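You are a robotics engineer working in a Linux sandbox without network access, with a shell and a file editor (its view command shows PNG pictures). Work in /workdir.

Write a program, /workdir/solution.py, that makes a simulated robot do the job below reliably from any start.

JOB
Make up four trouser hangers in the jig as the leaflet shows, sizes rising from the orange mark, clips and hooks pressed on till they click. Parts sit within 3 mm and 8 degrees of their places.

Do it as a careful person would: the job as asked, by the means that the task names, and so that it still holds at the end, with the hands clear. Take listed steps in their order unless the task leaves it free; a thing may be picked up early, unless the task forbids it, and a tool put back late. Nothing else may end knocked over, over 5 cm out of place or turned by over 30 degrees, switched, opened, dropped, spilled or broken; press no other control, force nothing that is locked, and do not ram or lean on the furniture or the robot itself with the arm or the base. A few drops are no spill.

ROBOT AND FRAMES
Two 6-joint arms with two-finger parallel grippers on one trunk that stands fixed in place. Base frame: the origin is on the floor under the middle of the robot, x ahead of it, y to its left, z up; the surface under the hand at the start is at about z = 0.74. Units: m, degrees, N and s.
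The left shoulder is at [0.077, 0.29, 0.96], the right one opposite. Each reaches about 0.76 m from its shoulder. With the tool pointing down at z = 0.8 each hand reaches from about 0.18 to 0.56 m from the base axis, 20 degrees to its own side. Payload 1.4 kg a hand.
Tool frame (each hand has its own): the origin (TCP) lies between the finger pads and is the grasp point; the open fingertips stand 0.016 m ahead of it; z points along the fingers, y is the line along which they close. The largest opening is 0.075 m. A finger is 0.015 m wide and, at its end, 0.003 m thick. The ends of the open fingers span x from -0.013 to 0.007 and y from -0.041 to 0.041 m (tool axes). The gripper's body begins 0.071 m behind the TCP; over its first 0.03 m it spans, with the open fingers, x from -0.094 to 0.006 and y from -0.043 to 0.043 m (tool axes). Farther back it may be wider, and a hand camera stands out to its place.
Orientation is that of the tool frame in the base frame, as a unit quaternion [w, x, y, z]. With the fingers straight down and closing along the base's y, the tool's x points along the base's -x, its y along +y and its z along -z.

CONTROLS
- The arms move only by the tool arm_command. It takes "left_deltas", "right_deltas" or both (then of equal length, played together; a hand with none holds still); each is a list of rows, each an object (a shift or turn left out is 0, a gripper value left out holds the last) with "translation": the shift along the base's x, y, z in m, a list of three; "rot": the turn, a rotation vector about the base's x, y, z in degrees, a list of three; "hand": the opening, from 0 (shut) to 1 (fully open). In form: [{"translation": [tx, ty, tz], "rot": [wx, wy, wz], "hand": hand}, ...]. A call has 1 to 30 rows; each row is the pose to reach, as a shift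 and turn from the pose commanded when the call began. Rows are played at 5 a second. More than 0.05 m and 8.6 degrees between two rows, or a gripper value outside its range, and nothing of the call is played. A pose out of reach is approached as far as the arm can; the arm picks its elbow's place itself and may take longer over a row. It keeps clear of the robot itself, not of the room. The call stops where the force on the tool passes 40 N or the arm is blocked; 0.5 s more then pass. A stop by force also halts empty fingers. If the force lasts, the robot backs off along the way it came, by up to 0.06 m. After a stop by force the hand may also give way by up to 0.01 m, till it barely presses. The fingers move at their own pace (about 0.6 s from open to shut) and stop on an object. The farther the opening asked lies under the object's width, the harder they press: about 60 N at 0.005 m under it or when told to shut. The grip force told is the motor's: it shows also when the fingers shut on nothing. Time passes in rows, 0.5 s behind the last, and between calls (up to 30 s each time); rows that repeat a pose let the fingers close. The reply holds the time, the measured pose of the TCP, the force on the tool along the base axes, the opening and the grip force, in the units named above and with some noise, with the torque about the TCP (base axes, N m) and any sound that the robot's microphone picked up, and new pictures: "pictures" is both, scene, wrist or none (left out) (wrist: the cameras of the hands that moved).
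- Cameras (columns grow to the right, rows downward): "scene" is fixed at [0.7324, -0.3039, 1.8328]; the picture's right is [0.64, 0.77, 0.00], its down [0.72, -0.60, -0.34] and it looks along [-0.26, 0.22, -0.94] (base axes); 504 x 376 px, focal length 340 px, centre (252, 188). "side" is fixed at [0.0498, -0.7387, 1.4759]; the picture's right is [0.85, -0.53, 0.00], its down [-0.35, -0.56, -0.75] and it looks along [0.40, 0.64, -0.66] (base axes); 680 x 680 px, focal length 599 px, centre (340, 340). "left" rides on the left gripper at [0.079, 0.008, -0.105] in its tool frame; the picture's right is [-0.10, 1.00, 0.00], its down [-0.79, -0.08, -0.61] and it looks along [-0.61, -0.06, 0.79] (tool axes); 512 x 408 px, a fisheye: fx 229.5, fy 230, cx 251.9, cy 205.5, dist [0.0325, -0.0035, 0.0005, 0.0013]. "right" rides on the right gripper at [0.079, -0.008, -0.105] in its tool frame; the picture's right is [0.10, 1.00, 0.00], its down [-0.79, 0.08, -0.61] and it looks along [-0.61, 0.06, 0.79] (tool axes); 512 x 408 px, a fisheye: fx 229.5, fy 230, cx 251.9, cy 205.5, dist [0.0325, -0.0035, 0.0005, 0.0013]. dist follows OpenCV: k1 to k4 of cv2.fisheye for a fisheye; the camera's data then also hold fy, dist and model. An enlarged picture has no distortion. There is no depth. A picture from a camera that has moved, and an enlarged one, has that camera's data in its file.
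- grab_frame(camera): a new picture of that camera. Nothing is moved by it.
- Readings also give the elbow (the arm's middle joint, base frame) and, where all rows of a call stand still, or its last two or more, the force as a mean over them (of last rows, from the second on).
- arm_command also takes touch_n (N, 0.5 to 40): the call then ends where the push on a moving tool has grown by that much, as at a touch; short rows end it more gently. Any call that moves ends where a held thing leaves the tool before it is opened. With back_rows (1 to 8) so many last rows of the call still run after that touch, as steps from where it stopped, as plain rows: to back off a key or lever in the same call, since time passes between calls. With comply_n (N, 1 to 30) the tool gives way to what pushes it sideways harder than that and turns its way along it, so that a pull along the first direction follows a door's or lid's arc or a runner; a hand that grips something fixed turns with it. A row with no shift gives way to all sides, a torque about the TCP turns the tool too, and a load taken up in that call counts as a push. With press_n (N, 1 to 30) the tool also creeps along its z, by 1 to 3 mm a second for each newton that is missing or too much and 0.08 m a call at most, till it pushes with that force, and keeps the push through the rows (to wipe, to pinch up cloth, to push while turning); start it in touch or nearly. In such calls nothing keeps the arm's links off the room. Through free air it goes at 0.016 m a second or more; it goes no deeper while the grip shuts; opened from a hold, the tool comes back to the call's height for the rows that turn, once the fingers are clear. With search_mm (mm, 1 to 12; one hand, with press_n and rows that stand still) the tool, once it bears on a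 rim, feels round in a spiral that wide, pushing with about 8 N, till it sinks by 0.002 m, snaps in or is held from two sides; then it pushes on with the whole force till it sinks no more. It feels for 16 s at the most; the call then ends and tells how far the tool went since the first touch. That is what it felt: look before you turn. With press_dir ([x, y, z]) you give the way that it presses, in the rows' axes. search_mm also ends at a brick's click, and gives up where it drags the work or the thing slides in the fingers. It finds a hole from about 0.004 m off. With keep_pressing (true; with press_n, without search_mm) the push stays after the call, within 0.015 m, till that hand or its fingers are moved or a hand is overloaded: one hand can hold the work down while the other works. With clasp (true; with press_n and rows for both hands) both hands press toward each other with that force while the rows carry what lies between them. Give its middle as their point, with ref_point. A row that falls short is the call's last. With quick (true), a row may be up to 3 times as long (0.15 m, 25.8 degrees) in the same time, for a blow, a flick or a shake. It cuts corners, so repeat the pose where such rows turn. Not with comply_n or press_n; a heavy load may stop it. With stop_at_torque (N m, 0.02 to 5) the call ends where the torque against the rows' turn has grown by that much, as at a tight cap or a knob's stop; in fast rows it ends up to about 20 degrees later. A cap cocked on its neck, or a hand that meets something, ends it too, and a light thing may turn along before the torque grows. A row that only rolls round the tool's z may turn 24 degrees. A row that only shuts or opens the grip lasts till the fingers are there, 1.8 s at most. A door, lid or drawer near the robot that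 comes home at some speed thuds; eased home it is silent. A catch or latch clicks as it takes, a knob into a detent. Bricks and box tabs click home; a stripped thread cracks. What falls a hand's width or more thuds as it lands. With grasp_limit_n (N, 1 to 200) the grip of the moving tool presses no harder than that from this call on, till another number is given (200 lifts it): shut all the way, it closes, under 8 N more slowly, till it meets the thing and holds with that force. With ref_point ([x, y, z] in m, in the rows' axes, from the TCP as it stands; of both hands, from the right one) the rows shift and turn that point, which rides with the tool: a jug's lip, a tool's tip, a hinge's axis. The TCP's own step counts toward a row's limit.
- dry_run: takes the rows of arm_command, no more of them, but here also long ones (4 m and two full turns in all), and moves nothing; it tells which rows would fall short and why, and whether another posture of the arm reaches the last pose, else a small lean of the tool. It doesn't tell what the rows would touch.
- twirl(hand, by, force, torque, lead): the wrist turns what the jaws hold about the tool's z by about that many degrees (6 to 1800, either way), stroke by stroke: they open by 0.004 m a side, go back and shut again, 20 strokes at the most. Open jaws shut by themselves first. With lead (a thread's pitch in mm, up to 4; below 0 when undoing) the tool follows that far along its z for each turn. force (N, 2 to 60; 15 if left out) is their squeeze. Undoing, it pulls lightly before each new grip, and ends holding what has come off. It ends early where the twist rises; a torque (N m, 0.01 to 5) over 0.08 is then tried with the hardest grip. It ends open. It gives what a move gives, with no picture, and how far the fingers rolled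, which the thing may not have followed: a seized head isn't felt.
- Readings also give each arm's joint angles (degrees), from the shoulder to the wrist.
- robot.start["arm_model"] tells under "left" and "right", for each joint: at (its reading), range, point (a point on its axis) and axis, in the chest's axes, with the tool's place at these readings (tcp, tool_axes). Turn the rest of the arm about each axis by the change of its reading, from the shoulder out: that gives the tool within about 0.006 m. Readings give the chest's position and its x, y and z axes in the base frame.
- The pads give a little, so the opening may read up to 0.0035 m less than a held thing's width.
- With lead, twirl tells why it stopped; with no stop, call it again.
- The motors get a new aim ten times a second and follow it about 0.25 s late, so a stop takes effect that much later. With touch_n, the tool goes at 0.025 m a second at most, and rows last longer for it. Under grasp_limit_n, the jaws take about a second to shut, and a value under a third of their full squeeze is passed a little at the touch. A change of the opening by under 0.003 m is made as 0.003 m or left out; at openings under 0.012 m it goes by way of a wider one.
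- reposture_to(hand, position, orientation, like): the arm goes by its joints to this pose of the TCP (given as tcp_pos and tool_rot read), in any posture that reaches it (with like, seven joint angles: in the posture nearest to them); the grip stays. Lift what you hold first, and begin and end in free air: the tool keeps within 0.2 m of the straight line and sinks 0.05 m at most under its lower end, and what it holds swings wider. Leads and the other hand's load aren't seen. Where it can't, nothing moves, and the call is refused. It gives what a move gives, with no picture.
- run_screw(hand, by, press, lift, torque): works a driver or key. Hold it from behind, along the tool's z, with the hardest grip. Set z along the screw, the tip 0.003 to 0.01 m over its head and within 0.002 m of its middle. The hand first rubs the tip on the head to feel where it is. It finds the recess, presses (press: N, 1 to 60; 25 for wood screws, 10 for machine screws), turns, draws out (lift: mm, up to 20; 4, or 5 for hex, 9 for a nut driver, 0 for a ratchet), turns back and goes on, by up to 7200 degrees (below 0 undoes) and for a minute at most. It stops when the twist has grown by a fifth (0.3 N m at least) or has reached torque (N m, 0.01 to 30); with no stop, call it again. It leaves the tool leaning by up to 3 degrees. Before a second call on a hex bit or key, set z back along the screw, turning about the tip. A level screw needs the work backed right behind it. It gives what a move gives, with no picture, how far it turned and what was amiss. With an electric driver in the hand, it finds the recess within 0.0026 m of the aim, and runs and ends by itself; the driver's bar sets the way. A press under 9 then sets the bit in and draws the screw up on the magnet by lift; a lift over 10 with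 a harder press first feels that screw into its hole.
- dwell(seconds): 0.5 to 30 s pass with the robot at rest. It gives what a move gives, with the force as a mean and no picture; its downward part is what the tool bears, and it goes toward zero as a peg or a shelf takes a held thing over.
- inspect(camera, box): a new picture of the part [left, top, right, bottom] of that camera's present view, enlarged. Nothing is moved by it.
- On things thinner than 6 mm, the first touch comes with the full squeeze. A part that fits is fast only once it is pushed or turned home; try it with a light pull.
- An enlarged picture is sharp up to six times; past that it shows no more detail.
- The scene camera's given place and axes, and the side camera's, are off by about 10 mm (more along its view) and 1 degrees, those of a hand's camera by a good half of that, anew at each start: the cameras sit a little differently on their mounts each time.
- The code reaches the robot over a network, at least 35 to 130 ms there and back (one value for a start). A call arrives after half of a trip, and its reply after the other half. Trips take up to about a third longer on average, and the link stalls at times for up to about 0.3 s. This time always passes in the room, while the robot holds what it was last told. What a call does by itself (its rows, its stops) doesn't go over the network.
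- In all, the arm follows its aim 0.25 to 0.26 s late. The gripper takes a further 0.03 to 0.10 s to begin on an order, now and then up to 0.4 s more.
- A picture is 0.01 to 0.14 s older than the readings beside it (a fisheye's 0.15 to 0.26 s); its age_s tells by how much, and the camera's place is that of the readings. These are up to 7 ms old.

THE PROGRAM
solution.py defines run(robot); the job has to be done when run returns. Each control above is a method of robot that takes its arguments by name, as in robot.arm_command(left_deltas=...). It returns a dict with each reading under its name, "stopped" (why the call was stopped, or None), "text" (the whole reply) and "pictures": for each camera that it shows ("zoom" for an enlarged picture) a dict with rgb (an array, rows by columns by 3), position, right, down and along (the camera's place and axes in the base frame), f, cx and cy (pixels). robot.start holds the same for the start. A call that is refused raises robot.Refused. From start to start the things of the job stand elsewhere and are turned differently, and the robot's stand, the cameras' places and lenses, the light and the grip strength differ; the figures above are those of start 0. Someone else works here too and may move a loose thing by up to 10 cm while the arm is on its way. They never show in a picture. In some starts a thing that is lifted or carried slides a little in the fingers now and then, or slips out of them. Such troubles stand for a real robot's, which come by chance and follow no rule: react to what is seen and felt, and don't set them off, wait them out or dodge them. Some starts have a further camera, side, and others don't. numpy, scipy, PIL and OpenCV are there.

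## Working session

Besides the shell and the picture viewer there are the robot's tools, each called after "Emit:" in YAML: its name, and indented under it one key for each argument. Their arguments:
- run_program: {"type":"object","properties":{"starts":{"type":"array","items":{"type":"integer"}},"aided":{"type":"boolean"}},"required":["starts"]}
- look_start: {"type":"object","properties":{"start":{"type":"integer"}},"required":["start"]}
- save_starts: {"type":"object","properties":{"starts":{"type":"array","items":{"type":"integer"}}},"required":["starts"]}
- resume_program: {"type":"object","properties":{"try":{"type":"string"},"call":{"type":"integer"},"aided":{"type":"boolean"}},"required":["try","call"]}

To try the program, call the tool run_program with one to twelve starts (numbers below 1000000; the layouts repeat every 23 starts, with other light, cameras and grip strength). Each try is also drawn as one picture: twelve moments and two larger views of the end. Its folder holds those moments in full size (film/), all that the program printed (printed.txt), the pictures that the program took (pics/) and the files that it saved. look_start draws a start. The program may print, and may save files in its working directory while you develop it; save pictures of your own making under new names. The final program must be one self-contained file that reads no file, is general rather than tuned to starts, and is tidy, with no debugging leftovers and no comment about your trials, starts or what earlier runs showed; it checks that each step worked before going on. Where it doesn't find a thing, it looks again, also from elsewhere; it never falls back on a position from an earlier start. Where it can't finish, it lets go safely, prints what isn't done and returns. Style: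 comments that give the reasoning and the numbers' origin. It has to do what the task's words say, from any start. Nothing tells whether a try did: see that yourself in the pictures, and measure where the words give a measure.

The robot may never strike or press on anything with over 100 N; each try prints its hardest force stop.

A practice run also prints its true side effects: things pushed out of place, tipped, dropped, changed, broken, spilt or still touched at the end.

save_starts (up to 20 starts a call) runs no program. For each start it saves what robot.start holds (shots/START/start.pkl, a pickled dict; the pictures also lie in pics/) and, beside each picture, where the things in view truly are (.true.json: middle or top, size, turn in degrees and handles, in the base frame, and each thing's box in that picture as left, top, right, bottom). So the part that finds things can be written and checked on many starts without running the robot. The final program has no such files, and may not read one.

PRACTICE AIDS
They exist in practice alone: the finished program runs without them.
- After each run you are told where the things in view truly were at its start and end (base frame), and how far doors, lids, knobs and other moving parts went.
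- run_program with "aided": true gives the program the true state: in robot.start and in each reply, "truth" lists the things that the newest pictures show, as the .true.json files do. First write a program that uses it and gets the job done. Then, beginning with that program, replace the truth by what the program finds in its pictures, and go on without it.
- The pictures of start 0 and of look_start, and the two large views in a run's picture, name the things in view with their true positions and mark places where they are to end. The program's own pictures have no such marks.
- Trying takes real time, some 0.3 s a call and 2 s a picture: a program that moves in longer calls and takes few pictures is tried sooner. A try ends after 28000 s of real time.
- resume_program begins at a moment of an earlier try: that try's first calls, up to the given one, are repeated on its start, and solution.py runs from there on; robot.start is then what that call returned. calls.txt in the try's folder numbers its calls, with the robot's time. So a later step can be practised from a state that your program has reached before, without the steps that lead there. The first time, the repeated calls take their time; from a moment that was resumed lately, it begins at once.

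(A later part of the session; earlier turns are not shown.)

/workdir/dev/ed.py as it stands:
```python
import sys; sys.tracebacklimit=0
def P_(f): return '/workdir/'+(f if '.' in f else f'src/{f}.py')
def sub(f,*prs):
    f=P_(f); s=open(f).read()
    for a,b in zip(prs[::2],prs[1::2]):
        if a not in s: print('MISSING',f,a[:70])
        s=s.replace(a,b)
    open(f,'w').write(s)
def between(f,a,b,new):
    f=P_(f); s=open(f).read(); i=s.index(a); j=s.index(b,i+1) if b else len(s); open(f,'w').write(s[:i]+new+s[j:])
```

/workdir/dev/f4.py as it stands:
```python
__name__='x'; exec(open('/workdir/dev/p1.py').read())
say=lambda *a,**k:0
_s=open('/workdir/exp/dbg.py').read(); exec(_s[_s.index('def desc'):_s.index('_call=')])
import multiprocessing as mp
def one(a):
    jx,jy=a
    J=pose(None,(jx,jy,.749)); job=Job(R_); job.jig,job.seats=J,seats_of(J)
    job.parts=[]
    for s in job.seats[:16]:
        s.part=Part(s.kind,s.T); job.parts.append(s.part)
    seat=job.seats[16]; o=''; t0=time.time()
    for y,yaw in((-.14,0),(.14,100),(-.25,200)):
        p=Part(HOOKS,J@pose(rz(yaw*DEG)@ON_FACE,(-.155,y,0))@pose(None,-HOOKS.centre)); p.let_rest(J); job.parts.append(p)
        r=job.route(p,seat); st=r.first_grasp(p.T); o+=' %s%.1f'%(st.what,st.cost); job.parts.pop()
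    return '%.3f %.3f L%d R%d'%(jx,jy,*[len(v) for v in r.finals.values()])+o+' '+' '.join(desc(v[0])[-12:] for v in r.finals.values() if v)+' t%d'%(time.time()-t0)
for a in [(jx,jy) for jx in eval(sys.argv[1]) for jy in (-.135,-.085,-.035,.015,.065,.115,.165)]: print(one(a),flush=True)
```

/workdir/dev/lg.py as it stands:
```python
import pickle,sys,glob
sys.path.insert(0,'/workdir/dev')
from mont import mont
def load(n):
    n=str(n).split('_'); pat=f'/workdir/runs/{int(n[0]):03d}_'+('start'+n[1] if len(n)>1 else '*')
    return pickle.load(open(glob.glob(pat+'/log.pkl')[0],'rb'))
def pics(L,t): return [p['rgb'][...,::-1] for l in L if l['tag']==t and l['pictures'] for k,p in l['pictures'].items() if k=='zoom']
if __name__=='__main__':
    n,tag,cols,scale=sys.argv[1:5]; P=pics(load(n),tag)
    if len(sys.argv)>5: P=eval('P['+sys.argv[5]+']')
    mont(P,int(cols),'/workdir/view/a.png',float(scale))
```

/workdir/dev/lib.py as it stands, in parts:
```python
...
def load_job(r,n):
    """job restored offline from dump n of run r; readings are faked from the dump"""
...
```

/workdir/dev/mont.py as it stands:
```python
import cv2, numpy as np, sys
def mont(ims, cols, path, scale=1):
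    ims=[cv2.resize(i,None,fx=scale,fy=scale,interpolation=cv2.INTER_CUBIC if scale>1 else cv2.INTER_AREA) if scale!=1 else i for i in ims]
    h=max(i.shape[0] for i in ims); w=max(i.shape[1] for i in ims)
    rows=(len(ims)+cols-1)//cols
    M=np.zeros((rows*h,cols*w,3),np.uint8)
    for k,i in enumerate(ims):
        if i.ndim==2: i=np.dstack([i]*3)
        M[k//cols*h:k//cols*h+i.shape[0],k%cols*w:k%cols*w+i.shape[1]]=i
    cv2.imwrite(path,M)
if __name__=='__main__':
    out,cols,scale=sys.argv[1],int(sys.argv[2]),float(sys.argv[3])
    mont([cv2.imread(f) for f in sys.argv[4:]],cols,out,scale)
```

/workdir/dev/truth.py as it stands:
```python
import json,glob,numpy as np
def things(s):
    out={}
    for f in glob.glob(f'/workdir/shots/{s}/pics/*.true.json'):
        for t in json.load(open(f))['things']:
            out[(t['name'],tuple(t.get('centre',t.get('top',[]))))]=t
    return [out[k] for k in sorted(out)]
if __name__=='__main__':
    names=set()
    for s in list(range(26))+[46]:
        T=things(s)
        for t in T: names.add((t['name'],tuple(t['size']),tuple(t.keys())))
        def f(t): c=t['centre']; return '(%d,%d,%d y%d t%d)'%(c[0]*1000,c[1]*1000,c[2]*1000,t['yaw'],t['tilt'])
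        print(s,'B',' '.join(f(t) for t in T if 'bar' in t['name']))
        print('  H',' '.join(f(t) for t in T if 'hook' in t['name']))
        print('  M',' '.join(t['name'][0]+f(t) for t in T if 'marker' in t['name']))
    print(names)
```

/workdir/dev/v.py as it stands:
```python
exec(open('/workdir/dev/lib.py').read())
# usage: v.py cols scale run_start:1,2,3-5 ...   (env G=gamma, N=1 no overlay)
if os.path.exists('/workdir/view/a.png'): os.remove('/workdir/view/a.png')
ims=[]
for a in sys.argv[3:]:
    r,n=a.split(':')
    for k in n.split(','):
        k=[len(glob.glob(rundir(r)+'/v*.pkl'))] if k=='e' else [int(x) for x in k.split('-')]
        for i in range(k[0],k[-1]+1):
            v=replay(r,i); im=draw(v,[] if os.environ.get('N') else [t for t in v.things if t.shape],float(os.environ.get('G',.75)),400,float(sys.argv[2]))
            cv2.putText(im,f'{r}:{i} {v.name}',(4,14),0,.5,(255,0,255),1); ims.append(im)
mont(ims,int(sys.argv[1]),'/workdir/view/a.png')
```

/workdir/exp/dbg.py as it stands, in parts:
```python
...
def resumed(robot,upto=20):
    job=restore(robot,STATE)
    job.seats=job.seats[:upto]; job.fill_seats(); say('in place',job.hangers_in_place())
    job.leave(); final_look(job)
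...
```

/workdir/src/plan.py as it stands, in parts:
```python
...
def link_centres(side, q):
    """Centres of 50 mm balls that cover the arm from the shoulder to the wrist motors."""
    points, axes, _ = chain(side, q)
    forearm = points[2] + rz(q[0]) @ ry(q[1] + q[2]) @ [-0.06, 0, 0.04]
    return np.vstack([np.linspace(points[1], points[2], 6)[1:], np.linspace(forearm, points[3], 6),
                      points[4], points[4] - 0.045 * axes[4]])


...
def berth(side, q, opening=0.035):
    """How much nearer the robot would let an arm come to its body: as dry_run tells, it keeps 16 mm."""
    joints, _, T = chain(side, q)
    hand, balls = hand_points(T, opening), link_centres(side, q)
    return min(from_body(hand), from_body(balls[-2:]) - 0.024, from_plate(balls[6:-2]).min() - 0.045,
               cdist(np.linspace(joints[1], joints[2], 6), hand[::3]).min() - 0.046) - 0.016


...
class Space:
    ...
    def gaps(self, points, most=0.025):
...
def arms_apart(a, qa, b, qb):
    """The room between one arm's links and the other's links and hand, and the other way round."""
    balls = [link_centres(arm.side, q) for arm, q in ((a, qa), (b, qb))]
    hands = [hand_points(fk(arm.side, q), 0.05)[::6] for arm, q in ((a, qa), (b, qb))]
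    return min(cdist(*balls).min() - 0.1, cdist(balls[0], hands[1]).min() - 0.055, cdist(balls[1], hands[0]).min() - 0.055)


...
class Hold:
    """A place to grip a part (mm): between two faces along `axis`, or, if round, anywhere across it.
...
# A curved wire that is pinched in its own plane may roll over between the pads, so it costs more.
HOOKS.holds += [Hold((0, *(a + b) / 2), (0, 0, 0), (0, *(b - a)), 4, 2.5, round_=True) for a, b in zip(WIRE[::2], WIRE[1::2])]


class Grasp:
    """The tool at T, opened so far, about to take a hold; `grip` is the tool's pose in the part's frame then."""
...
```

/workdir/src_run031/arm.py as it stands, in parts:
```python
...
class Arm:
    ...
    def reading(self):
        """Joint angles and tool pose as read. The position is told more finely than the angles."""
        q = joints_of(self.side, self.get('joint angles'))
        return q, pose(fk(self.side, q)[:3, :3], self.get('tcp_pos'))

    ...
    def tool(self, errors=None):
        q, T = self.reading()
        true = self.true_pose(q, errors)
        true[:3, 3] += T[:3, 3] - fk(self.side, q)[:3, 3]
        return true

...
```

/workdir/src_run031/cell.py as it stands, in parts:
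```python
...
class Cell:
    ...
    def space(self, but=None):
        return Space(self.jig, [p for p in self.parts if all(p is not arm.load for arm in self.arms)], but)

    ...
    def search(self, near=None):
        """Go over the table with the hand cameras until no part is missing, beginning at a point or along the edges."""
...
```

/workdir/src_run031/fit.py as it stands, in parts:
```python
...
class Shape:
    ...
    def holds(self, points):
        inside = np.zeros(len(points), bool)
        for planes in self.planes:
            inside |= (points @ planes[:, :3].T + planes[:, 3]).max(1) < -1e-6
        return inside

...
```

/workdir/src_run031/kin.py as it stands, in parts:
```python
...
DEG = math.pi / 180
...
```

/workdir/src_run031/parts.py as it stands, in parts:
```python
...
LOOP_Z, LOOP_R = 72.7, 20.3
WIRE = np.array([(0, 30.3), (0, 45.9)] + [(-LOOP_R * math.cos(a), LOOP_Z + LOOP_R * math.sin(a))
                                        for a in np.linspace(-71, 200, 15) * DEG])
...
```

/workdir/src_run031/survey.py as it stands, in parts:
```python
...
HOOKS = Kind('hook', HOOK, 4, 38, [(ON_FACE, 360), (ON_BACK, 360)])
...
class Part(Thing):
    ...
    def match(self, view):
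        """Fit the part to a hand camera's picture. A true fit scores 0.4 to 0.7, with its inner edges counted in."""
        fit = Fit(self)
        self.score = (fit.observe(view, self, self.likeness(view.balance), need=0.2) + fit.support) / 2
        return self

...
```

```bash
cd /workdir && sed -n 44,62p src/parts.py; cat dev/res.sh; cat exp/dbg.py; cat build.sh; ls runs/031_start116/d07*.pkl
```

```text
def marker_pieces(sides=24):
    return [lathe([(11, 0), (11, 16)], sides), lathe([(6.4, -0.25), (6.4, 16.25)], sides)]


LOOP_Z, LOOP_R = 72.7, 20.3
WIRE = np.array([(0, 30.3), (0, 45.9)] + [(-LOOP_R * math.cos(a), LOOP_Z + LOOP_R * math.sin(a))
                                        for a in np.linspace(-71, 200, 15) * DEG])


def hook_pieces(sides=24):
    runs = np.diff(WIRE, axis=0)
    runs /= np.linalg.norm(runs, axis=1)[:, None]
    mitres = np.vstack([runs[:1], runs]) + np.vstack([runs, runs[-1:]])
    mitres *= 2 / (mitres * mitres).sum(1)[:, None]
    rings = [[(a, y + b * v, z - b * u) for a, b, _ in lathe([(1.6, 0)], sides // 2)]
             for (y, z), (u, v) in zip(WIRE, mitres)]
    return [lathe([(1.3, 0), (2, 1.2), (2, 14)], sides // 2), lathe([(7.5, 14), (7.5, 27.3), (3.8, 30.3)], sides)] + \
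        [a + b for a, b in zip(rings, rings[1:])]

#!/bin/bash
# usage: res.sh dumpfile [exp/x.py | upto]  -> solution.py that goes on from that state
cd /workdir; if [[ "$2" == *.py ]]; then ./build.sh $2; else ./build.sh; echo "main=lambda r:resumed(r,${2:-20})" >> solution.py; fi
echo "import base64; STATE=pickle.loads(base64.b64decode('$(base64 -w0 $1)'))" >> solution.py


import re, pickle, time, traceback, sys
NP=[0]; CALLS=[0]; T00=time.time(); KEEP=[]
np.set_printoptions(precision=1,suppress=True,linewidth=170,legacy='1.25')
U=np.array([1000,1000,1000,57.3,57.3,57.3])
def who():
    f=sys._getframe(2); n=[]
    while f and len(n)<2:
        if f.f_code.co_name not in('refit','watch'): n.append(f.f_code.co_name)
        f=f.f_back
    return {'check_grip':'held','pick':'pre','hand_over':'offer','aim':'target','fit':'after'}.get(n[0],n[0])
def say(*a,tag=0):
    if tag==1: a=(who(),)+a[1:]
    if tag==2: a=a+('<'.join(f.name for f in traceback.extract_tb(a[1].__traceback__)[::-1]),)
    with open('out.txt','a') as f: f.write(f'c{CALLS[0]} p{NP[0]+1} '+' '.join(' '.join(str(x) for x in a).split()).replace('[ ','[').replace(' ]',']').replace('. ',' ').replace('.]',']').replace(', ',' ')+'\n')
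def desc(g):
    h=f"{g.arm.side[0].upper()} hold{np.round(g.hold.centre*1000)} w{g.hold.width*1000:.0f}"
    if g.T is None: return h
    T=g.T; return h+' y%d l%d t%d'%(math.atan2(-T[0,1],T[1,1])/DEG,math.atan2(-T[2,0],-T[2,2])/DEG,math.asin(T[2,1])/DEG)
_call=Link.call
def _logged(s,name,**k):
    r=_call(s,name,**k); CALLS[0]+=1
    extra=[t for t in r['text'].split('\n') if t and not t.startswith(('left_','right_','chest','time','left joints','right joints')) and 'times; it' not in t and 'stops so far' not in t and 'since the first touch' not in t and 'it sank and bears' not in t]
    if extra and name not in('grab_frame','dry_run'): say('  !',re.sub(r'hand out of reach, approached as far as the arm can: |rows? [-0-9, ]+:?|the arm would |; the commanded pose.*|\(the readings are from.*','',str(extra))[:200])
    return r
Link.call=_logged
def shot(v,things,name):
    NP[0]+=1; name=name or who()
    names={id(v):k for k,v in dict(JIG=JIG,BAR=BAR,CLIP=CLIP,MARKER=MARKER,HOOK=HOOK,F0=FINGERS[0],F1=FINGERS[1],PALM=PALM).items()}
    pack=lambda t:(names.get(id(t.shape)),getattr(getattr(t,'kind',None),'name',None),t.T.copy(),t.cov.copy(),getattr(t,'prior',None))
    pickle.dump(dict(name=name,call=CALLS[0],jpg=cv2.imencode('.jpg',v.raw.clip(0,255).astype(np.uint8),[1,97,cv2.IMWRITE_JPEG_SAMPLING_FACTOR,cv2.IMWRITE_JPEG_SAMPLING_FACTOR_444])[1],T=v.T,f=v.f,centre=v.centre,things=[pack(t) for t in things],screens=[pack(t) for t in v.screens if t not in things],balance=getattr(v,'balance',None)),open(f'v{NP[0]:03d}.pkl','wb'))
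def dump(job,seat):
    ix=lambda p:job.parts.index(p) if p in job.parts else None
    pickle.dump(dict(jig=job.jig,scene=job.scene,floor=job.floor,parts=[(p.kind.name,{k:v for k,v in vars(p).items() if k not in('kind','shape','prior')}) for p in job.parts],
        seat=job.seats.index(seat),seats=[ix(s.part) for s in job.seats],q=[a.reading()[0] for a in job.arms],gaps=[a.get('finger_gap') for a in job.arms],
        lenses={c:{**{k:v for k,v in p.items() if k!='rgb'},'shape':p['rgb'].shape} for c,p in job.link.lenses.items()},
        arms=[({k:v for k,v in vars(a).items() if k not in('link','load','held')},a.load and (ix(a.load),a.load.kind.holds.index(a.held.hold),a.held.T,a.held.grip,a.held.opening)) for a in job.arms]),open(f'd{CALLS[0]:04d}.pkl','wb'))
def restore(robot,d):
    robot.start['pictures']={c:{**p,'rgb':np.zeros(p['shape'],np.uint8)} for c,p in d['lenses'].items()}
    job=Job(robot); K={k.name:k for k in KINDS}; job.jig,job.scene,job.floor=d['jig'],d['scene'],d['floor']
    for n,v in d['parts']: p=Part(K[n],v['T']); vars(p).update(v); job.parts.append(p)
    job.seats=seats_of(job.jig)
    for s,i in zip(job.seats,d['seats']): s.part=None if i is None else job.parts[i]
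    for a,(v,h) in zip(job.arms,d['arms']):
        vars(a).update(v)
        if h: a.load=job.parts[h[0]]; a.held=Grasp(a,a.load.kind.holds[h[1]],*h[2:],0)
    return job
def final_look(job):
    p=job.link.enlarge('scene',job.scene,apply(job.jig,box((-.115,.115),(-.13,.13),(0,.15))),.01)
    shot(View(p,job.scene),[],'end')
if 'run' in globals(): main=run
def resumed(robot,upto=20):
    job=restore(robot,STATE)
    job.seats=job.seats[:upto]; job.fill_seats(); say('in place',job.hangers_in_place())
    job.leave(); final_look(job)
def run(robot):
    try: main(robot)
    except Exception: say('CRASH',traceback.format_exc()); print('CRASH')
    pickle.dump(KEEP,open('keep.pkl','wb'))
    say('END real %d s cpu %d s'%(time.time()-T00,time.process_time()))
#!/bin/bash
cd /workdir; F=$(ls src/{kin,fit,parts,arm,survey,plan,route,cell,job,main}.py 2>/dev/null >/dev/null; for n in kin fit parts arm survey plan route cell job main; do [ -f src/$n.py ] && echo src/$n.py; done)
if [ "$1" = final ]; then cat $F | grep -v '#D$' > solution.py; else cat $F exp/dbg.py $1 > solution.py; fi
python3 -c "import ast;ast.parse(open('solution.py').read())"
runs/031_start116/d0705.pkl
runs/031_start116/d0722.pkl
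runs/031_start116/d0733.pkl
runs/031_start116/d0748.pkl
runs/031_start116/d0758.pkl
runs/031_start116/d0785.pkl
runs/031_start116/d0795.pkl
```

```bash
cd /workdir && cat > /tmp/e.py <<'EOF'
exec(open('/workdir/dev/ed.py').read())
sub('plan',
'''for a, b in zip(WIRE[::2], WIRE[1::2])]
''','''for a, b in zip(WIRE[::2], WIRE[1::2])]
# With the loop between the fingers the hand can only lean along the bar. Across the loop it leans, and reaches, ahead.
HOOKS.holds += [Hold((0, 0, LOOP_Z), (0, 0, 0), Y, 44, 2.5, fitting=True)]
''')
EOF
python3 /tmp/e.py; cat > exp/loop.py <<'EOF'

HOOKS.holds[0].fitting=False
main=lambda r:resumed(r,20)
EOF
cd dev; (timeout 550 python3 f4.py "[.545]" > /tmp/a1 &  timeout 550 python3 f4.py "[.53]" > /tmp/a2; wait); cat /tmp/a1 /tmp/a2; cd ..; dev/res.sh runs/031_start116/d0785.pkl exp/loop.py
```

```text
0.545 -0.135 L0 R5 pass12.0 pass9.8 pass13.5 44 y0 l40 t0 t13
0.545 -0.085 L0 R4 pass9.4 pass11.1 pass13.3 44 y0 l45 t0 t10
0.545 -0.035 L0 R2 pass9.1 lay9.6 pass13.5 44 y0 l49 t0 t8
0.545 0.015 L2 R1 pass9.4 pass10.6 pass13.7 44 y0 l49 t0 44 y0 l55 t0 t10
0.545 0.065 L3 R0 pass7.9 pass10.1 pass12.1 44 y0 l45 t0 t5
0.545 0.115 L5 R0 pass6.6 pass9.8 pass11.2 44 y0 l40 t0 t6
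0.545 0.165 L5 R0 pass6.1 pass11.1 pass10.3 44 y0 l40 t0 t8
0.530 -0.135 L0 R8 pass9.1 pass8.4 pass13.2 -105 l-29 t0 t10
0.530 -0.085 L0 R6 pass8.5 pass9.0 pass12.4 5 y74 l49 t0 t10
0.530 -0.035 L1 R4 pass8.1 pass13.7 pass12.8 44 y0 l55 t0 5 y74 l55 t0 t10
0.530 0.015 L3 R2 pass8.7 pass10.5 pass13.8  y-75 l55 t0 44 y0 l49 t0 t10
0.530 0.065 L6 R0 pass7.4 pass9.5 pass11.3  y-75 l49 t0 t7
0.530 0.115 L7 R0 pass6.4 pass9.3 pass10.3  y-75 l49 t0 t7
0.530 0.165 L7 R0 pass5.7 pass10.3 pass9.9 44 y0 l35 t0 t9
```

Emit:
resume_program:
  try: "031_start116"
  call: 785

```text
start 116: the program ran to its end; ended at 1937 s after 413 calls; force stops 0; side effects: none; picture: runs/032_start116/film.png
truly, at the start (base frame, m): hanger bar middle [0.404, 0.458, 0.768], turned -91.0 degrees; yellow size marker middle [0.564, -0.175, 0.757], turned -172.0 degrees; hanger bar middle [0.72, 0.341, 0.75], turned -91.0 degrees; green size marker middle [0.37, 0.017, 0.757], turned 178.0 degrees; hanger bar middle [0.489, 0.405, 0.768], turned -90.0 degrees; blue size marker middle [0.531, -0.113, 0.757], turned -173.0 degrees; hanger bar middle [0.541, 0.405, 0.768], turned -90.0 degrees; red size marker middle [0.644, -0.201, 0.757], turned 48.0 degrees; trouser clip middle [0.461, -0.239, 0.758], turned -59.0 degrees; trouser clip middle [0.664, -0.131, 0.757], turned 70.0 degrees; swivel hook middle [0.339, 0.488, 0.752], turned -95.0 degrees; trouser clip middle [0.354, -0.126, 0.758], turned 33.0 degrees; trouser clip middle [0.664, -0.304, 0.757], turned -39.0 degrees; swivel hook middle [0.671, 0.501, 0.751], turned -46.0 degrees; trouser clip middle [0.324, -0.061, 0.749], turned -175.0 degrees; trouser clip middle [0.348, -0.23, 0.757], turned -131.0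 degrees
truly, at the end (base frame, m): hanger bar middle [0.554, 0.113, 0.814], turned -87.0 degrees; yellow size marker middle [0.438, 0.115, 0.818], turned -144.0 degrees; hanger bar middle [0.439, 0.115, 0.808], turned -90.0 degrees; green size marker middle [0.499, 0.115, 0.818], turned -113.0 degrees; hanger bar middle [0.619, 0.115, 0.808], turned -90.0 degrees; blue size marker middle [0.554, 0.112, 0.824], turned -177.0 degrees; hanger bar middle [0.499, 0.115, 0.808], turned -90.0 degrees; red size marker middle [0.619, 0.114, 0.818], turned 4.0 degrees; trouser clip middle [0.499, 0.04, 0.795], turned -90.0 degrees; trouser clip middle [0.558, 0.039, 0.797], turned 93.0 degrees; swivel hook middle [0.619, 0.115, 0.86], turned -90.0 degrees; trouser clip middle [0.62, 0.19, 0.795], turned -90.0 degrees; trouser clip middle [0.619, 0.04, 0.795], turned -90.0 degrees; swivel hook middle [0.439, 0.115, 0.86], turned -90.0 degrees; trouser clip middle [0.439, 0.04, 0.795], turned -90.0 degrees; trouser clip middle [0.439, 0.19, 0.795], turned -90.0 degrees
```

```bash
cd /workdir; cat runs/032_start116/printed.txt; grep -v " pre \|closed\| jig \|examine hook" runs/032_start116/out.txt | cut -c1-150 | head -190
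```

```text
c0 p1 === hook 4
c2 p2 route pass 12.8 L hold[0 0 73] w44 y15 l5 t2
c10 p3 held hook [66 67] [0.1 0.3 2.2] [-1.9 -0.5 0.3]
c10 p4 step pass 11.2 R hold[0 0 27] w15
c14 p4 offer hook [73 73] [0.9 -1.3 -2.4] [0.6 0.7 0.1]
c21 p5 held hook [67 67] [0.4 1 0] [0.4 0.2 -1]
c21 p6 step pass 6.1 L hold[0 0 73] w44
c25 p6 offer hook [69 69] [-1.3 -1.1 3.1] [-0.3 0.6 -0.7]
c33 p7 held hook [67 67] [-0.1 2.2 0.6] [0.1 0.5 -0.3]
c33 p8 step fit 0.9 L hold[0 0 73] w44 y0 l35 t0
c36 p9 held hook [69 67] [0.3 -0.1 -0.5] [-0 -1 -0.4]
c37 p10 target red marker [75 76] [-1 -0.1 0.1] [-0 -0.2 -0]
c46 p11 hop [0 0 0] [-0.4 0.2 0.1] -1.6 [1.7 -0.9 5.5]
c48 p11 held hook [65 65] [-1.9 0.1 -0.1] [0.3 3.1 0]
c57 p12 hop [1 -0.3 0] [2.9 -0.2 0] -5.5 [1.0 -1.7 -0.8]
c58 p12 down [2.1 -0.6 1.7 -0.1 -0.2 0] [0.1 -1.4 -0.9]
c59 p12 press 4 [-2.2 -0.9 -2] [2.3 -1.7 3.5]
c60 p12 press 8 [-3.7 -0.1 -3.7] [0.9 0.6 4.1]
c61 p12 press 12 [-5.2 -0 -5.1] [1.0 -0.7 9.4]
c62 p12 press 16 [-8 1.3 -6.8] [-0.1 -0.8 9.6]
c63 p12 ! ['heard: snap']
c63 p12 press 20 [-11.8 1.1 -9.1] [0.3 -0.2 12.6]
c66 p12 === hook 3
c68 p13 route lay 10.9 L hold[0 0 27] w15 y-30 l35 t0
c76 p14 held hook [67 67] [-1.1 0.9 1.4] [-0.9 0.7 0.8]
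c76 p15 step lay 16.4 L hold[0 0 27] w15 y-60 l39 t1
c82 p16 route pass 5.0 R hold[0 0 27] w15 y119 l14 t0
c90 p17 held hook [64 64] [-1.2 1.9 -1] [-0.3 1.4 -0.1]
c90 p18 step pass 5.1 L hold[0 0 73] w44
c93 p18 offer hook [55 55] [-1.7 -0.5 1.3] [-0.7 0.8 1.4]
c101 p19 held hook [64 64] [1.2 0.5 -0.5] [-0.9 -0.3 1.1]
c101 p20 step fit 0.2 L hold[0 0 73] w44 y-1 l30 t0
c104 p21 held hook [70 70] [-0 0.1 -0.2] [0.1 -0.3 -0.4]
c105 p22 target blue marker [70 72] [-0.7 -0.3 0.3] [-0 -0.2 0]
c113 p23 hop [0 0 0] [0 -0 0.2] -3.0 [-1.4 1.2 0.7]
c115 p23 held hook [67 67] [-2.7 0.3 0.1] [0.7 4.1 -1.1]
c119 p24 hop [-1.1 0.7 0] [-1.2 0.9 0.1] -3.1 [-3.3 1.4 2.1]
c121 p24 held hook [64 64] [-1.5 0.2 0.1] [0.2 2.3 0.2]
c129 p25 hop [0 -1.3 -0] [1 -1.4 -0.2] -2.1 [1.4 -0.7 3.7]
c131 p25 held hook [65 65] [-1.4 0.2 0] [0.3 2.1 -0.3]
c140 p26 hop [1.1 0.9 0] [0.7 0.4 0] -2.7 [-0.4 -0.2 3.1]
c142 p26 held hook [64 64] [-0.1 0 0] [0.1 0.2 0.1]
c150 p27 hop [-0.9 -1.1 0] [-2.2 -1 0.1] -2.6 [0.3 0.0 3.6]
c152 p27 held hook [62 63] [-1.9 0.3 0.1] [0.3 2.8 0.1]
c159 p28 hop [-0.6 -1.4 -0] [-0.5 -1 0.1] -2.2 [1.8 -0.3 2.8]
c161 p28 held hook [67 67] [-1.1 0.1 0.3] [0.1 1.7 -0.1]
c161 p29 TROUBLE a hook does not go in thread<fit<advance<fill_seats
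c162 p29 held hook [67 67] [-0.3 0 0.2] [0.1 0.1 0.2]
c163 p30 step fit 3.5 L hold[0 0 73] w44 y0 l43 t-2
c166 p31 held hook [67 67] [0.1 0 -0] [0 -0.1 -0.1]
c167 p32 target blue marker [69 70] [-1.8 -0.7 -0.1] [-0 -0.2 -0]
c176 p33 hop [0 0 0] [-0.9 -1.2 0.1] -2.3 [0.1 0.8 3.7]
c178 p33 held hook [66 66] [0.1 0 -0.1] [0.1 -0.2 0.2]
c185 p34 hop [0.3 0.3 0] [0.4 0.1 -0.3] -2.6 [-1.2 1.3 4.6]
c187 p34 held hook [67 67] [-1.5 0.1 0.1] [0.3 2.4 -0]
c195 p35 hop [-0.8 0.8 0] [-0.6 0.6 0] -2.0 [0.1 -0.1 1.7]
c197 p35 held hook [69 68] [-0.3 0.1 0.1] [0.1 0.4 0]
c206 p36 hop [1 -1.2 0] [1 -1.2 -0.1] -2.0 [-0.4 1.2 3.4]
c208 p36 held hook [67 67] [-0.2 0 0.1] [-0.1 0.4 -0.1]
c216 p37 hop [1.2 1.3 0] [1.5 0.5 0.1] -7.4 [-0.3 0.5 -0.1]
c217 p37 down [1.2 1.9 1.9 0.1 -0.2 0.1] [0.1 0.0 0.1]
c218 p37 press 4 [-1.6 0.8 -2.6] [1.2 0.3 5.4]
c219 p37 press 8 [-3.3 0.3 -4.2] [1.3 -0.4 5.1]
c220 p37 press 12 [-5.7 1.1 -6] [1.5 -1.0 8.3]
c221 p37 press 16 [-8.3 1.8 -7.8] [1.5 -0.8 12.1]
c222 p37 ! ['heard: snap']
c222 p37 press 20 [-12.9 1.4 -10] [0.7 -1.0 16.3]
c225 p37 === hook 2
c227 p38 route pass 13.6 L hold[0 20 76] w4 y54 l14 t0
c235 p39 held hook [57 59] [-1.1 4.8 -0.2] [-0.8 -2.1 -7.8]
c235 p40 step pass 9.7 R hold[0 0 27] w15
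c239 p40 offer hook [61 60] [1.9 0.1 -3.2] [-3.2 -1.1 -0.4]
c246 p41 held hook [63 63] [-0.2 -0.4 0.8] [0.3 -0.2 -0.3]
c246 p42 step pass 7.1 L hold[0 0 73] w44
c249 p42 ! ['the left forearm leant on something up to 24 N']
c250 p42 offer hook [67 67] [-4.4 -5 1.1] [0.3 0.3 -0]
c251 p43 ! ['the left forearm leant on something up to 39 N' 'hardest press of base trunk or arm so far: 39 N']
c251 p43 TROUBLE the robot refused a call (row 1 steps farther than a row can; nothing moved) call<_logged<send<settle<close_on<hand_over<advance<fill
c252 p43 held hook [70 71] [0 0.1 -0.1] [-0.4 0 -0.1]
c253 p44 ! ['the left forearm leant on something up to 37 N' 'hardest press of base trunk or arm so far: 39 N']
c254 p44 ! ['the left forearm leant on something up to 39 N' 'hardest press of base trunk or arm so far: 39 N']
c254 p44 step pass 9.1 L hold[0 0 73] w44
c255 p44 ! ['the left forearm leant on something up to 37 N' 'hardest press of base trunk or arm so far: 39 N']
c255 p44 TROUBLE the left arm fell short travel<stand_by<travel<hand_over<advance<fill_seats
c256 p44 held hook [68 68] [-0.1 -0.1 -0] [-0.1 0.1 0.1]
c257 p45 ! ['hardest press of base trunk or arm so far: 39 N']
c257 p45 step pass 10.2 L hold[0 0 73] w44
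c258 p45 ! ['hardest press of base trunk or arm so far: 39 N']
c259 p45 ! ['hardest press of base trunk or arm so far: 39 N']
c260 p45 ! ['hardest press of base trunk or arm so far: 39 N']
c261 p45 offer hook [57 59] [-0 0.1 -0.9] [1.1 -0 0.5]
c262 p46 ! ['hardest press of base trunk or arm so far: 39 N']
c263 p46 ! ['hardest press of base trunk or arm so far: 39 N']
c264 p46 ! ['hardest press of base trunk or arm so far: 39 N']
c265 p46 ! ['hardest press of base trunk or arm so far: 39 N']
c266 p46 ! ['hardest press of base trunk or arm so far: 39 N']
c267 p46 ! ['hardest press of base trunk or arm so far: 39 N']
c268 p46 ! ['hardest press of base trunk or arm so far: 39 N']
c269 p46 held hook [58 59] [-0.1 1.2 1] [-0.8 -0.3 -0.7]
c269 p47 step fit 2.6 L hold[0 0 73] w44 y0 l9 t0
c270 p47 ! ['hardest press of base trunk or arm so far: 39 N']
c272 p48 held hook [68 69] [-0.1 0.2 0.3] [0.1 -0.1 0.2]
c273 p49 target green marker [72 73] [0.2 0.9 0.2] [-0 -0 0]
c274 p50 ! ['hardest press of base trunk or arm so far: 39 N']
c275 p50 ! ['hardest press of base trunk or arm so far: 39 N']
c276 p50 ! ['hardest press of base trunk or arm so far: 39 N']
c277 p50 ! ['hardest press of base trunk or arm so far: 39 N']
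c278 p50 ! ['hardest press of base trunk or arm so far: 39 N']
c279 p50 ! ['hardest press of base trunk or arm so far: 39 N']
c280 p50 ! ['hardest press of base trunk or arm so far: 39 N']
c281 p50 ! ['hardest press of base trunk or arm so far: 39 N']
c282 p50 ! ['hardest press of base trunk or arm so far: 39 N']
c282 p50 hop [0 0 0] [-0.7 -0.1 -0] -3.8 [1.0 -0.3 9.1]
c283 p50 ! ['hardest press of base trunk or arm so far: 39 N']
c284 p50 held hook [67 66] [-0 0 0] [-0 -0 0.4]
c285 p51 ! ['hardest press of base trunk or arm so far: 39 N']
c286 p51 ! ['hardest press of base trunk or arm so far: 39 N']
c287 p51 ! ['hardest press of base trunk or arm so far: 39 N']
c288 p51 ! ['hardest press of base trunk or arm so far: 39 N']
c289 p51 ! ['hardest press of base trunk or arm so far: 39 N']
c290 p51 ! ['hardest press of base trunk or arm so far: 39 N']
c291 p51 ! ['hardest press of base trunk or arm so far: 39 N']
c292 p51 ! ['hardest press of base trunk or arm so far: 39 N']
c293 p51 ! ['hardest press of base trunk or arm so far: 39 N']
c293 p51 hop [0.8 -0.1 0] [-0.6 0.1 -0] -3.5 [1.7 -0.3 10.1]
c294 p51 ! ['hardest press of base trunk or arm so far: 39 N']
c295 p51 held hook [67 68] [-0 0 0] [0.1 -0.1 -0]
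c296 p52 ! ['hardest press of base trunk or arm so far: 39 N']
c297 p52 ! ['hardest press of base trunk or arm so far: 39 N']
c298 p52 ! ['hardest press of base trunk or arm so far: 39 N']
c299 p52 ! ['hardest press of base trunk or arm so far: 39 N']
c300 p52 ! ['hardest press of base trunk or arm so far: 39 N']
c300 p52 hop [1.1 -0.3 0] [1 0.4 -0.1] -3.4 [2.2 -0.5 9.6]
c301 p52 ! ['hardest press of base trunk or arm so far: 39 N']
c302 p52 held hook [68 68] [0 0.1 0.1] [0.1 -0 0]
c303 p53 ! ['hardest press of base trunk or arm so far: 39 N']
c304 p53 ! ['hardest press of base trunk or arm so far: 39 N']
c305 p53 ! ['hardest press of base trunk or arm so far: 39 N']
c306 p53 ! ['hardest press of base trunk or arm so far: 39 N']
c307 p53 ! ['hardest press of base trunk or arm so far: 39 N']
c308 p53 ! ['hardest press of base trunk or arm so far: 39 N']
c309 p53 ! ['hardest press of base trunk or arm so far: 39 N']
c310 p53 ! ['hardest press of base trunk or arm so far: 39 N']
c311 p53 ! ['hardest press of base trunk or arm so far: 39 N']
c311 p53 hop [0.9 -1.2 0] [-1 -0.6 -0] -3.7 [1.6 0.0 9.7]
c312 p53 ! ['hardest press of base trunk or arm so far: 39 N']
c313 p53 held hook [68 68] [-0.1 -0 0] [-0 0 -0.1]
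c314 p54 ! ['hardest press of base trunk or arm so far: 39 N']
c315 p54 ! ['hardest press of base trunk or arm so far: 39 N']
c316 p54 ! ['hardest press of base trunk or arm so far: 39 N']
c317 p54 ! ['hardest press of base trunk or arm so far: 39 N']
c318 p54 ! ['hardest press of base trunk or arm so far: 39 N']
c319 p54 ! ['hardest press of base trunk or arm so far: 39 N']
c320 p54 ! ['hardest press of base trunk or arm so far: 39 N']
c321 p54 ! ['hardest press of base trunk or arm so far: 39 N']
c322 p54 ! ['hardest press of base trunk or arm so far: 39 N']
c322 p54 hop [0.9 -1.2 0] [-1.1 -0.7 -0.2] -3.5 [2.0 -1.4 8.6]
c323 p54 ! ['hardest press of base trunk or arm so far: 39 N']
c324 p54 held hook [66 67] [0 0.6 0.2] [0.8 0.1 0]
c325 p55 ! ['hardest press of base trunk or arm so far: 39 N']
c326 p55 ! ['hardest press of base trunk or arm so far: 39 N']
c327 p55 ! ['hardest press of base trunk or arm so far: 39 N']
c328 p55 ! ['hardest press of base trunk or arm so far: 39 N']
c329 p55 ! ['hardest press of base trunk or arm so far: 39 N']
c330 p55 ! ['hardest press of base trunk or arm so far: 39 N']
c331 p55 ! ['hardest press of base trunk or arm so far: 39 N']
c332 p55 ! ['hardest press of base trunk or arm so far: 39 N']
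c333 p55 ! ['hardest press of base trunk or arm so far: 39 N']
c333 p55 hop [1 -1.2 -0] [1.9 -2 0.1] -7.7 [1.8 -0.4 0.1]
c334 p55 ! ['hardest press of base trunk or arm so far: 39 N']
c334 p55 down [1.2 -1.2 2.1 0.1 0 0.1] [0.6 -0.2 0.8]
c335 p55 ! ['hardest press of base trunk or arm so far: 39 N']
c335 p55 press 4 [-0.6 0.1 -1.8] [1.6 -0.9 0.9]
c336 p55 ! ['hardest press of base trunk or arm so far: 39 N']
c336 p55 press 8 [-0.4 0.7 -3] [0.4 -0.6 0.7]
c337 p55 ! ['hardest press of base trunk or arm so far: 39 N']
c337 p55 press 12 [-0.2 1.3 -4.3] [0.1 -0.8 5.4]
c338 p55 ! ['hardest press of base trunk or arm so far: 39 N']
c338 p55 press 16 [-0.7 1.4 -4.7] [2.5 -1.4 9.3]
c339 p55 ! ['hardest press of base trunk or arm so far: 39 N']
c339 p55 press 20 [-1 1.8 -5.2] [-0.4 -0.8 8.2]
c340 p55 ! ['hardest press of base trunk or arm so far: 39 N']
c340 p55 press 24 [-1.4 1.7 -6.2] [1.7 -1.4 13.0]
c341 p55 ! ['heard: snap' 'hardest press of base trunk or arm so far: 39 N']
c341 p55 press 28 [-1.8 1.6 -7.3] [0.6 -1.3 14.5]
c342 p55 ! ['hardest press of base trunk or arm so far: 39 N']
c343 p55 ! ['hardest press of base trunk or arm so far: 39 N']
c344 p55 ! ['hardest press of base trunk or arm so far: 39 N']
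c344 p55 === hook 1
c345 p55 ! ['hardest press of base trunk or arm so far: 39 N']
```

```bash
cd /workdir && sed -i "s/ and 'it sank and bears' not in t\]/ and 'it sank and bears' not in t and 'hardest press' not in t]/" exp/dbg.py; grep -v " pre \|closed\| jig \|examine hook\|! \['hardest" runs/032_start116/out.txt | cut -c1-150 | awk -F'[c ]' '$2>343' | head -60; grep -c "leant" runs/02[5-9]_*/out.txt runs/03*/out.txt | grep -v ":0"; ls runs/032_start116/d*.pkl | tr '\n' ' '
```

```text
c344 p55 === hook 1
c346 p56 route lay 17.7 L hold[0 0 27] w15 y37 l49 t14
c353 p57 held hook [46 41] [-0.3 0.3 0.3] [-8.2 -3.2 -0.2]
c353 p58 step lay 18.9 L hold[0 0 27] w15 y-110 l37 t18
c360 p59 route pass 5.1 R hold[0 0 27] w15 y74 l14 t0
c368 p60 held hook [58 57] [0.1 1.3 -1] [1.4 -0.8 0.8]
c368 p61 step pass 5.1 L hold[0 0 73] w44
c371 p61 offer hook [61 60] [-1.2 -0.5 1.1] [0.4 -0.7 -1.8]
c379 p62 held hook [65 64] [0.4 1.4 -0.9] [0.3 0.3 0.6]
c379 p63 step fit 0.0 L hold[0 0 73] w44 y0 l15 t0
c382 p64 held hook [65 65] [-0.2 0.1 0.4] [0 0.1 0.1]
c383 p65 target yellow marker [70 70] [-0 -0.2 0.3] [-0 -0 0]
c392 p66 hop [0 0 0] [-0 0.1 0.2] -5.7 [-0.8 0.9 -0.8]
c393 p66 down [0.5 -0.3 1.4 0.2 0.1 0.2] [-0.8 0.7 -0.1]
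c394 p66 press 4 [-1.3 0.6 -2.1] [0.3 -0.2 0.3]
c395 p66 press 8 [-1.1 1.5 -2.8] [0.2 -2.3 5.1]
c396 p66 press 12 [-1 1.8 -3.6] [0.6 -0.8 7.5]
c397 p66 press 16 [-1.8 1.9 -4.3] [0.3 -0.4 10.4]
c398 p66 ! ['heard: snap' 'hardest press of base trunk or arm so far: 39 N']
c398 p66 press 20 [-2 2.3 -5.8] [1.6 -1.5 13.2]
c403 p66 examine bar [74] [1 0.6 -0.2] at [91 0.6 50.8] [0 -0 1] 34.7
c405 p67 examine bar [64] [-3.1 -3.4 0.5] at [26.9 -3.4 51.5] [0 -0 1] 35.4
c407 p68 examine bar [68] [0.9 -0.4 -0] at [-29.1 -0.4 51] [0 -0 1] 35.1
c409 p69 examine bar [83] [-0.6 -1.1 0.2] at [-90.6 -1.1 51.2] [-0 -0 1] 34.0
c409 p70 in place True
c412 p71 END real 2721 s cpu 60 s
runs/025_start0/out.txt:2
runs/032_start116/out.txt:5
runs/032_start116/d0000.pkl runs/032_start116/d0010.pkl runs/032_start116/d0021.pkl runs/032_start116/d0033.pkl runs/032_start116/d0066.pkl runs/032_start116/d0076.pkl runs/032_start116/d0080.pkl runs/032_start116/d0090.pkl runs/032_start116/d0101.pkl runs/032_start116/d0163.pkl runs/032_start116/d0225.pkl runs/032_start116/d0235.pkl runs/032_start116/d0246.pkl runs/032_start116/d0254.pkl runs/032_start116/d0257.pkl runs/032_start116/d0269.pkl runs/032_start116/d0344.pkl runs/032_start116/d0353.pkl runs/032_start116/d0357.pkl runs/032_start116/d0368.pkl runs/032_start116/d0379.pkl 
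```

View /workdir/runs/032_start116/film.png

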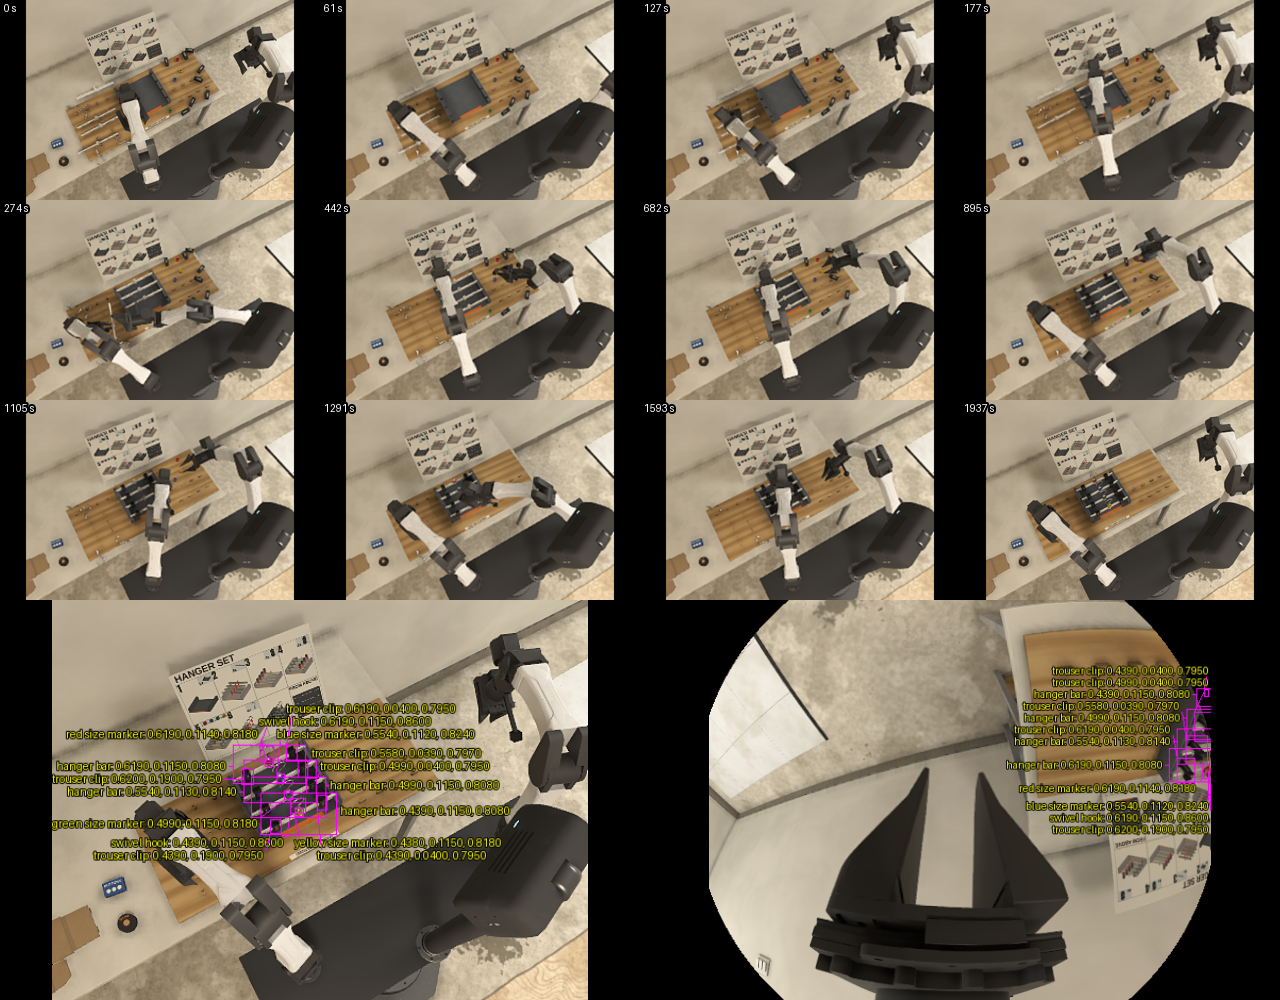

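```bash
cd /workdir && python3 dev/v.py 3 0.8 32_116:40,41,42,43,47,67; cat > dev/f1.py <<'EOF'
exec(open('lib.py').read())
say=lambda *a,**k:0
job,seat=load_job('32_116',254)
L,R=job.arms; sp=job.space()
for a in job.arms:
    q=a.reading()[0]; c=link_centres(a.side,q); print(a.side,np.round(q/DEG),np.round(a.tool()[:3,3],3),np.round(a.tool()[:3,2],2)); print(np.round(c[4:]*1000).astype(int).tolist()); print(np.round(sp.gaps(c,0.1)*1000)[4:], berth(a.side,q))
print(arms_apart(L,L.reading()[0],R,R.reading()[0]))
EOF
cd dev; python3 f1.py; grep leant ../runs/025_start0/out.txt
```

```text
left [-21.  62.  57.  67.  79. -88.] [ 0.45 -0.04  0.95] [-0.39 -0.89 -0.24]
[[296, 210, 1084], [356, 187, 1117], [390, 174, 1098], [423, 161, 1078], [457, 148, 1059], [491, 136, 1039], [524, 123, 1019], [517, 125, 946], [559, 110, 941]]
[257. 320. 329. 325. 306. 286. 266.  51.  35.] 0.1716081780972471
right [ 45.  16. 146. -48.  36. -80.] [ 0.4  -0.11  0.93] [ 0.96  0.13 -0.25]
[[126, -233, 1213], [175, -184, 1193], [183, -175, 1154], [192, -166, 1115], [201, -157, 1076], [210, -148, 1037], [218, -140, 998], [266, -91, 968], [279, -78, 1009]]
[341. 322. 284. 247. 210. 175. 143. 150. 187.] 0.08405466063110123
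0.10617808622388428
c613 p140 ! ['the left forearm leant on something up to 5 N']
c638 p145 ! ['the left forearm leant on something up to 5 N']
```

View /workdir/view/a.png

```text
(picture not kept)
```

```bash
cd /workdir && cat > dev/hk2.py <<'EOF'
import glob,re,sys
import numpy as np
rows=[]
for f in sorted(sum((glob.glob(f'/workdir/runs/0{r}_*/out.txt') for r in sys.argv[1:]),[])):
    cur=None; seat=''
    for l in open(f):
        w=l.split(None,2)[2]
        if w.startswith('==='): seat=w[4:].strip(); cur=None
        if not seat.startswith('hook'): continue
        m=re.match(r'step fit (\S+) (\w) .* w(\d+) y(\S+) l(\S+)',w)
        if m: cur=dict(run=f.split('/')[-2][1:].replace('start',''),seat=seat[-1],w=int(m[3]),y=int(m[4]),l=int(m[5]),hops=0,press=None,snap=0,tr=''); rows.append(cur)
        elif cur:
            if w.startswith('hop'): cur['hops']+=1
            if w.startswith('press'): cur['press']=w[6:].strip()
            if 'snap' in w: cur['snap']=1
            if w.startswith('TROUBLE'): cur['tr']=w[8:40].strip(); cur=None
for r in rows:
    if r['l']>36 or not r['snap'] or r['hops']>4: print(*r.values())
print(len(rows),'fits; hops',np.bincount([r['hops'] for r in rows if r['snap']]))
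d=np.array([[float(x) for x in re.search(r'\[(.*?)\]',r['press'])[1].split()] for r in rows if r['press']]); print(np.percentile(np.hypot(d[:,0],d[:,1]),[50,90,100]))
EOF
python3 dev/hk2.py 29 30 31
```

```text
29_104 3 15 -87 50 6 None 0 a hook does not go in thread<fit
29_104 3 15 -89 50 1 20 [-2.8 2.5 -7.9] [0.7 -3.6 12.4] 1 
29_106 4 15 -74 54 2 20 [-2.4 4.3 -8] [0.1 -2.0 11.7] 1 
29_106 3 15 149 -30 0 None 0 the right arm was stopped (stopp
29_107 3 15 -90 54 1 16 [-2.4 3.2 -6.9] [2.8 -1.9 12.4] 1 
29_107 2 15 76 -19 1 60 [-4.2 38.6 -38.9] [-6.3 -11.7 26.8] 0 a hook is not in its seat check_
29_108 2 15 76 -15 5 20 [-1.6 3 -4.4] [1.1 -1.1 14.1] 1 
30_101 3 15 -149 -30 1 36 [-6.2 2.2 -11.4] [-0.7 0.9 33.8] 0 the hook 3 has not clicked fit<a
30_101 2 15 -164 -24 1 40 [-7.6 5.7 -10.3] [0.2 1.5 34.1] 0 the hook 2 has not clicked fit<a
30_101 1 15 72 -19 6 None 0 a hook does not go in thread<fit
30_101 1 15 71 -32 6 None 0 a hook does not go in thread<fit
30_101 1 15 71 -37 6 None 0 a hook does not go in thread<fit
30_101 1 15 71 -39 6 None 0 a hook does not go in thread<fit
30_101 1 15 71 -38 0 None 0 the yellow marker is not seen in
31_113 4 15 149 -30 6 None 0 a hook does not go in thread<fit
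31_114 4 15 -89 55 1 20 [-0.7 5.8 -8] [-0.2 -2.1 13.1] 1 
31_117 4 15 75 54 4 20 [-1.5 -4.3 -9.8] [1.8 1.4 15.2] 1 
31_117 3 15 -77 40 4 20 [-2.2 4 -6.3] [-0.4 -1.5 13.0] 1 
31_117 1 15 -77 41 6 None 0 a hook does not go in thread<fit
31_117 1 15 -76 41 2 20 [-0.9 3.9 -7.3] [0.4 -0.9 11.2] 1 
77 fits; hops [ 0 46 13  2  3  1]
[ 3.84772655  5.47677532 38.82782507]
```

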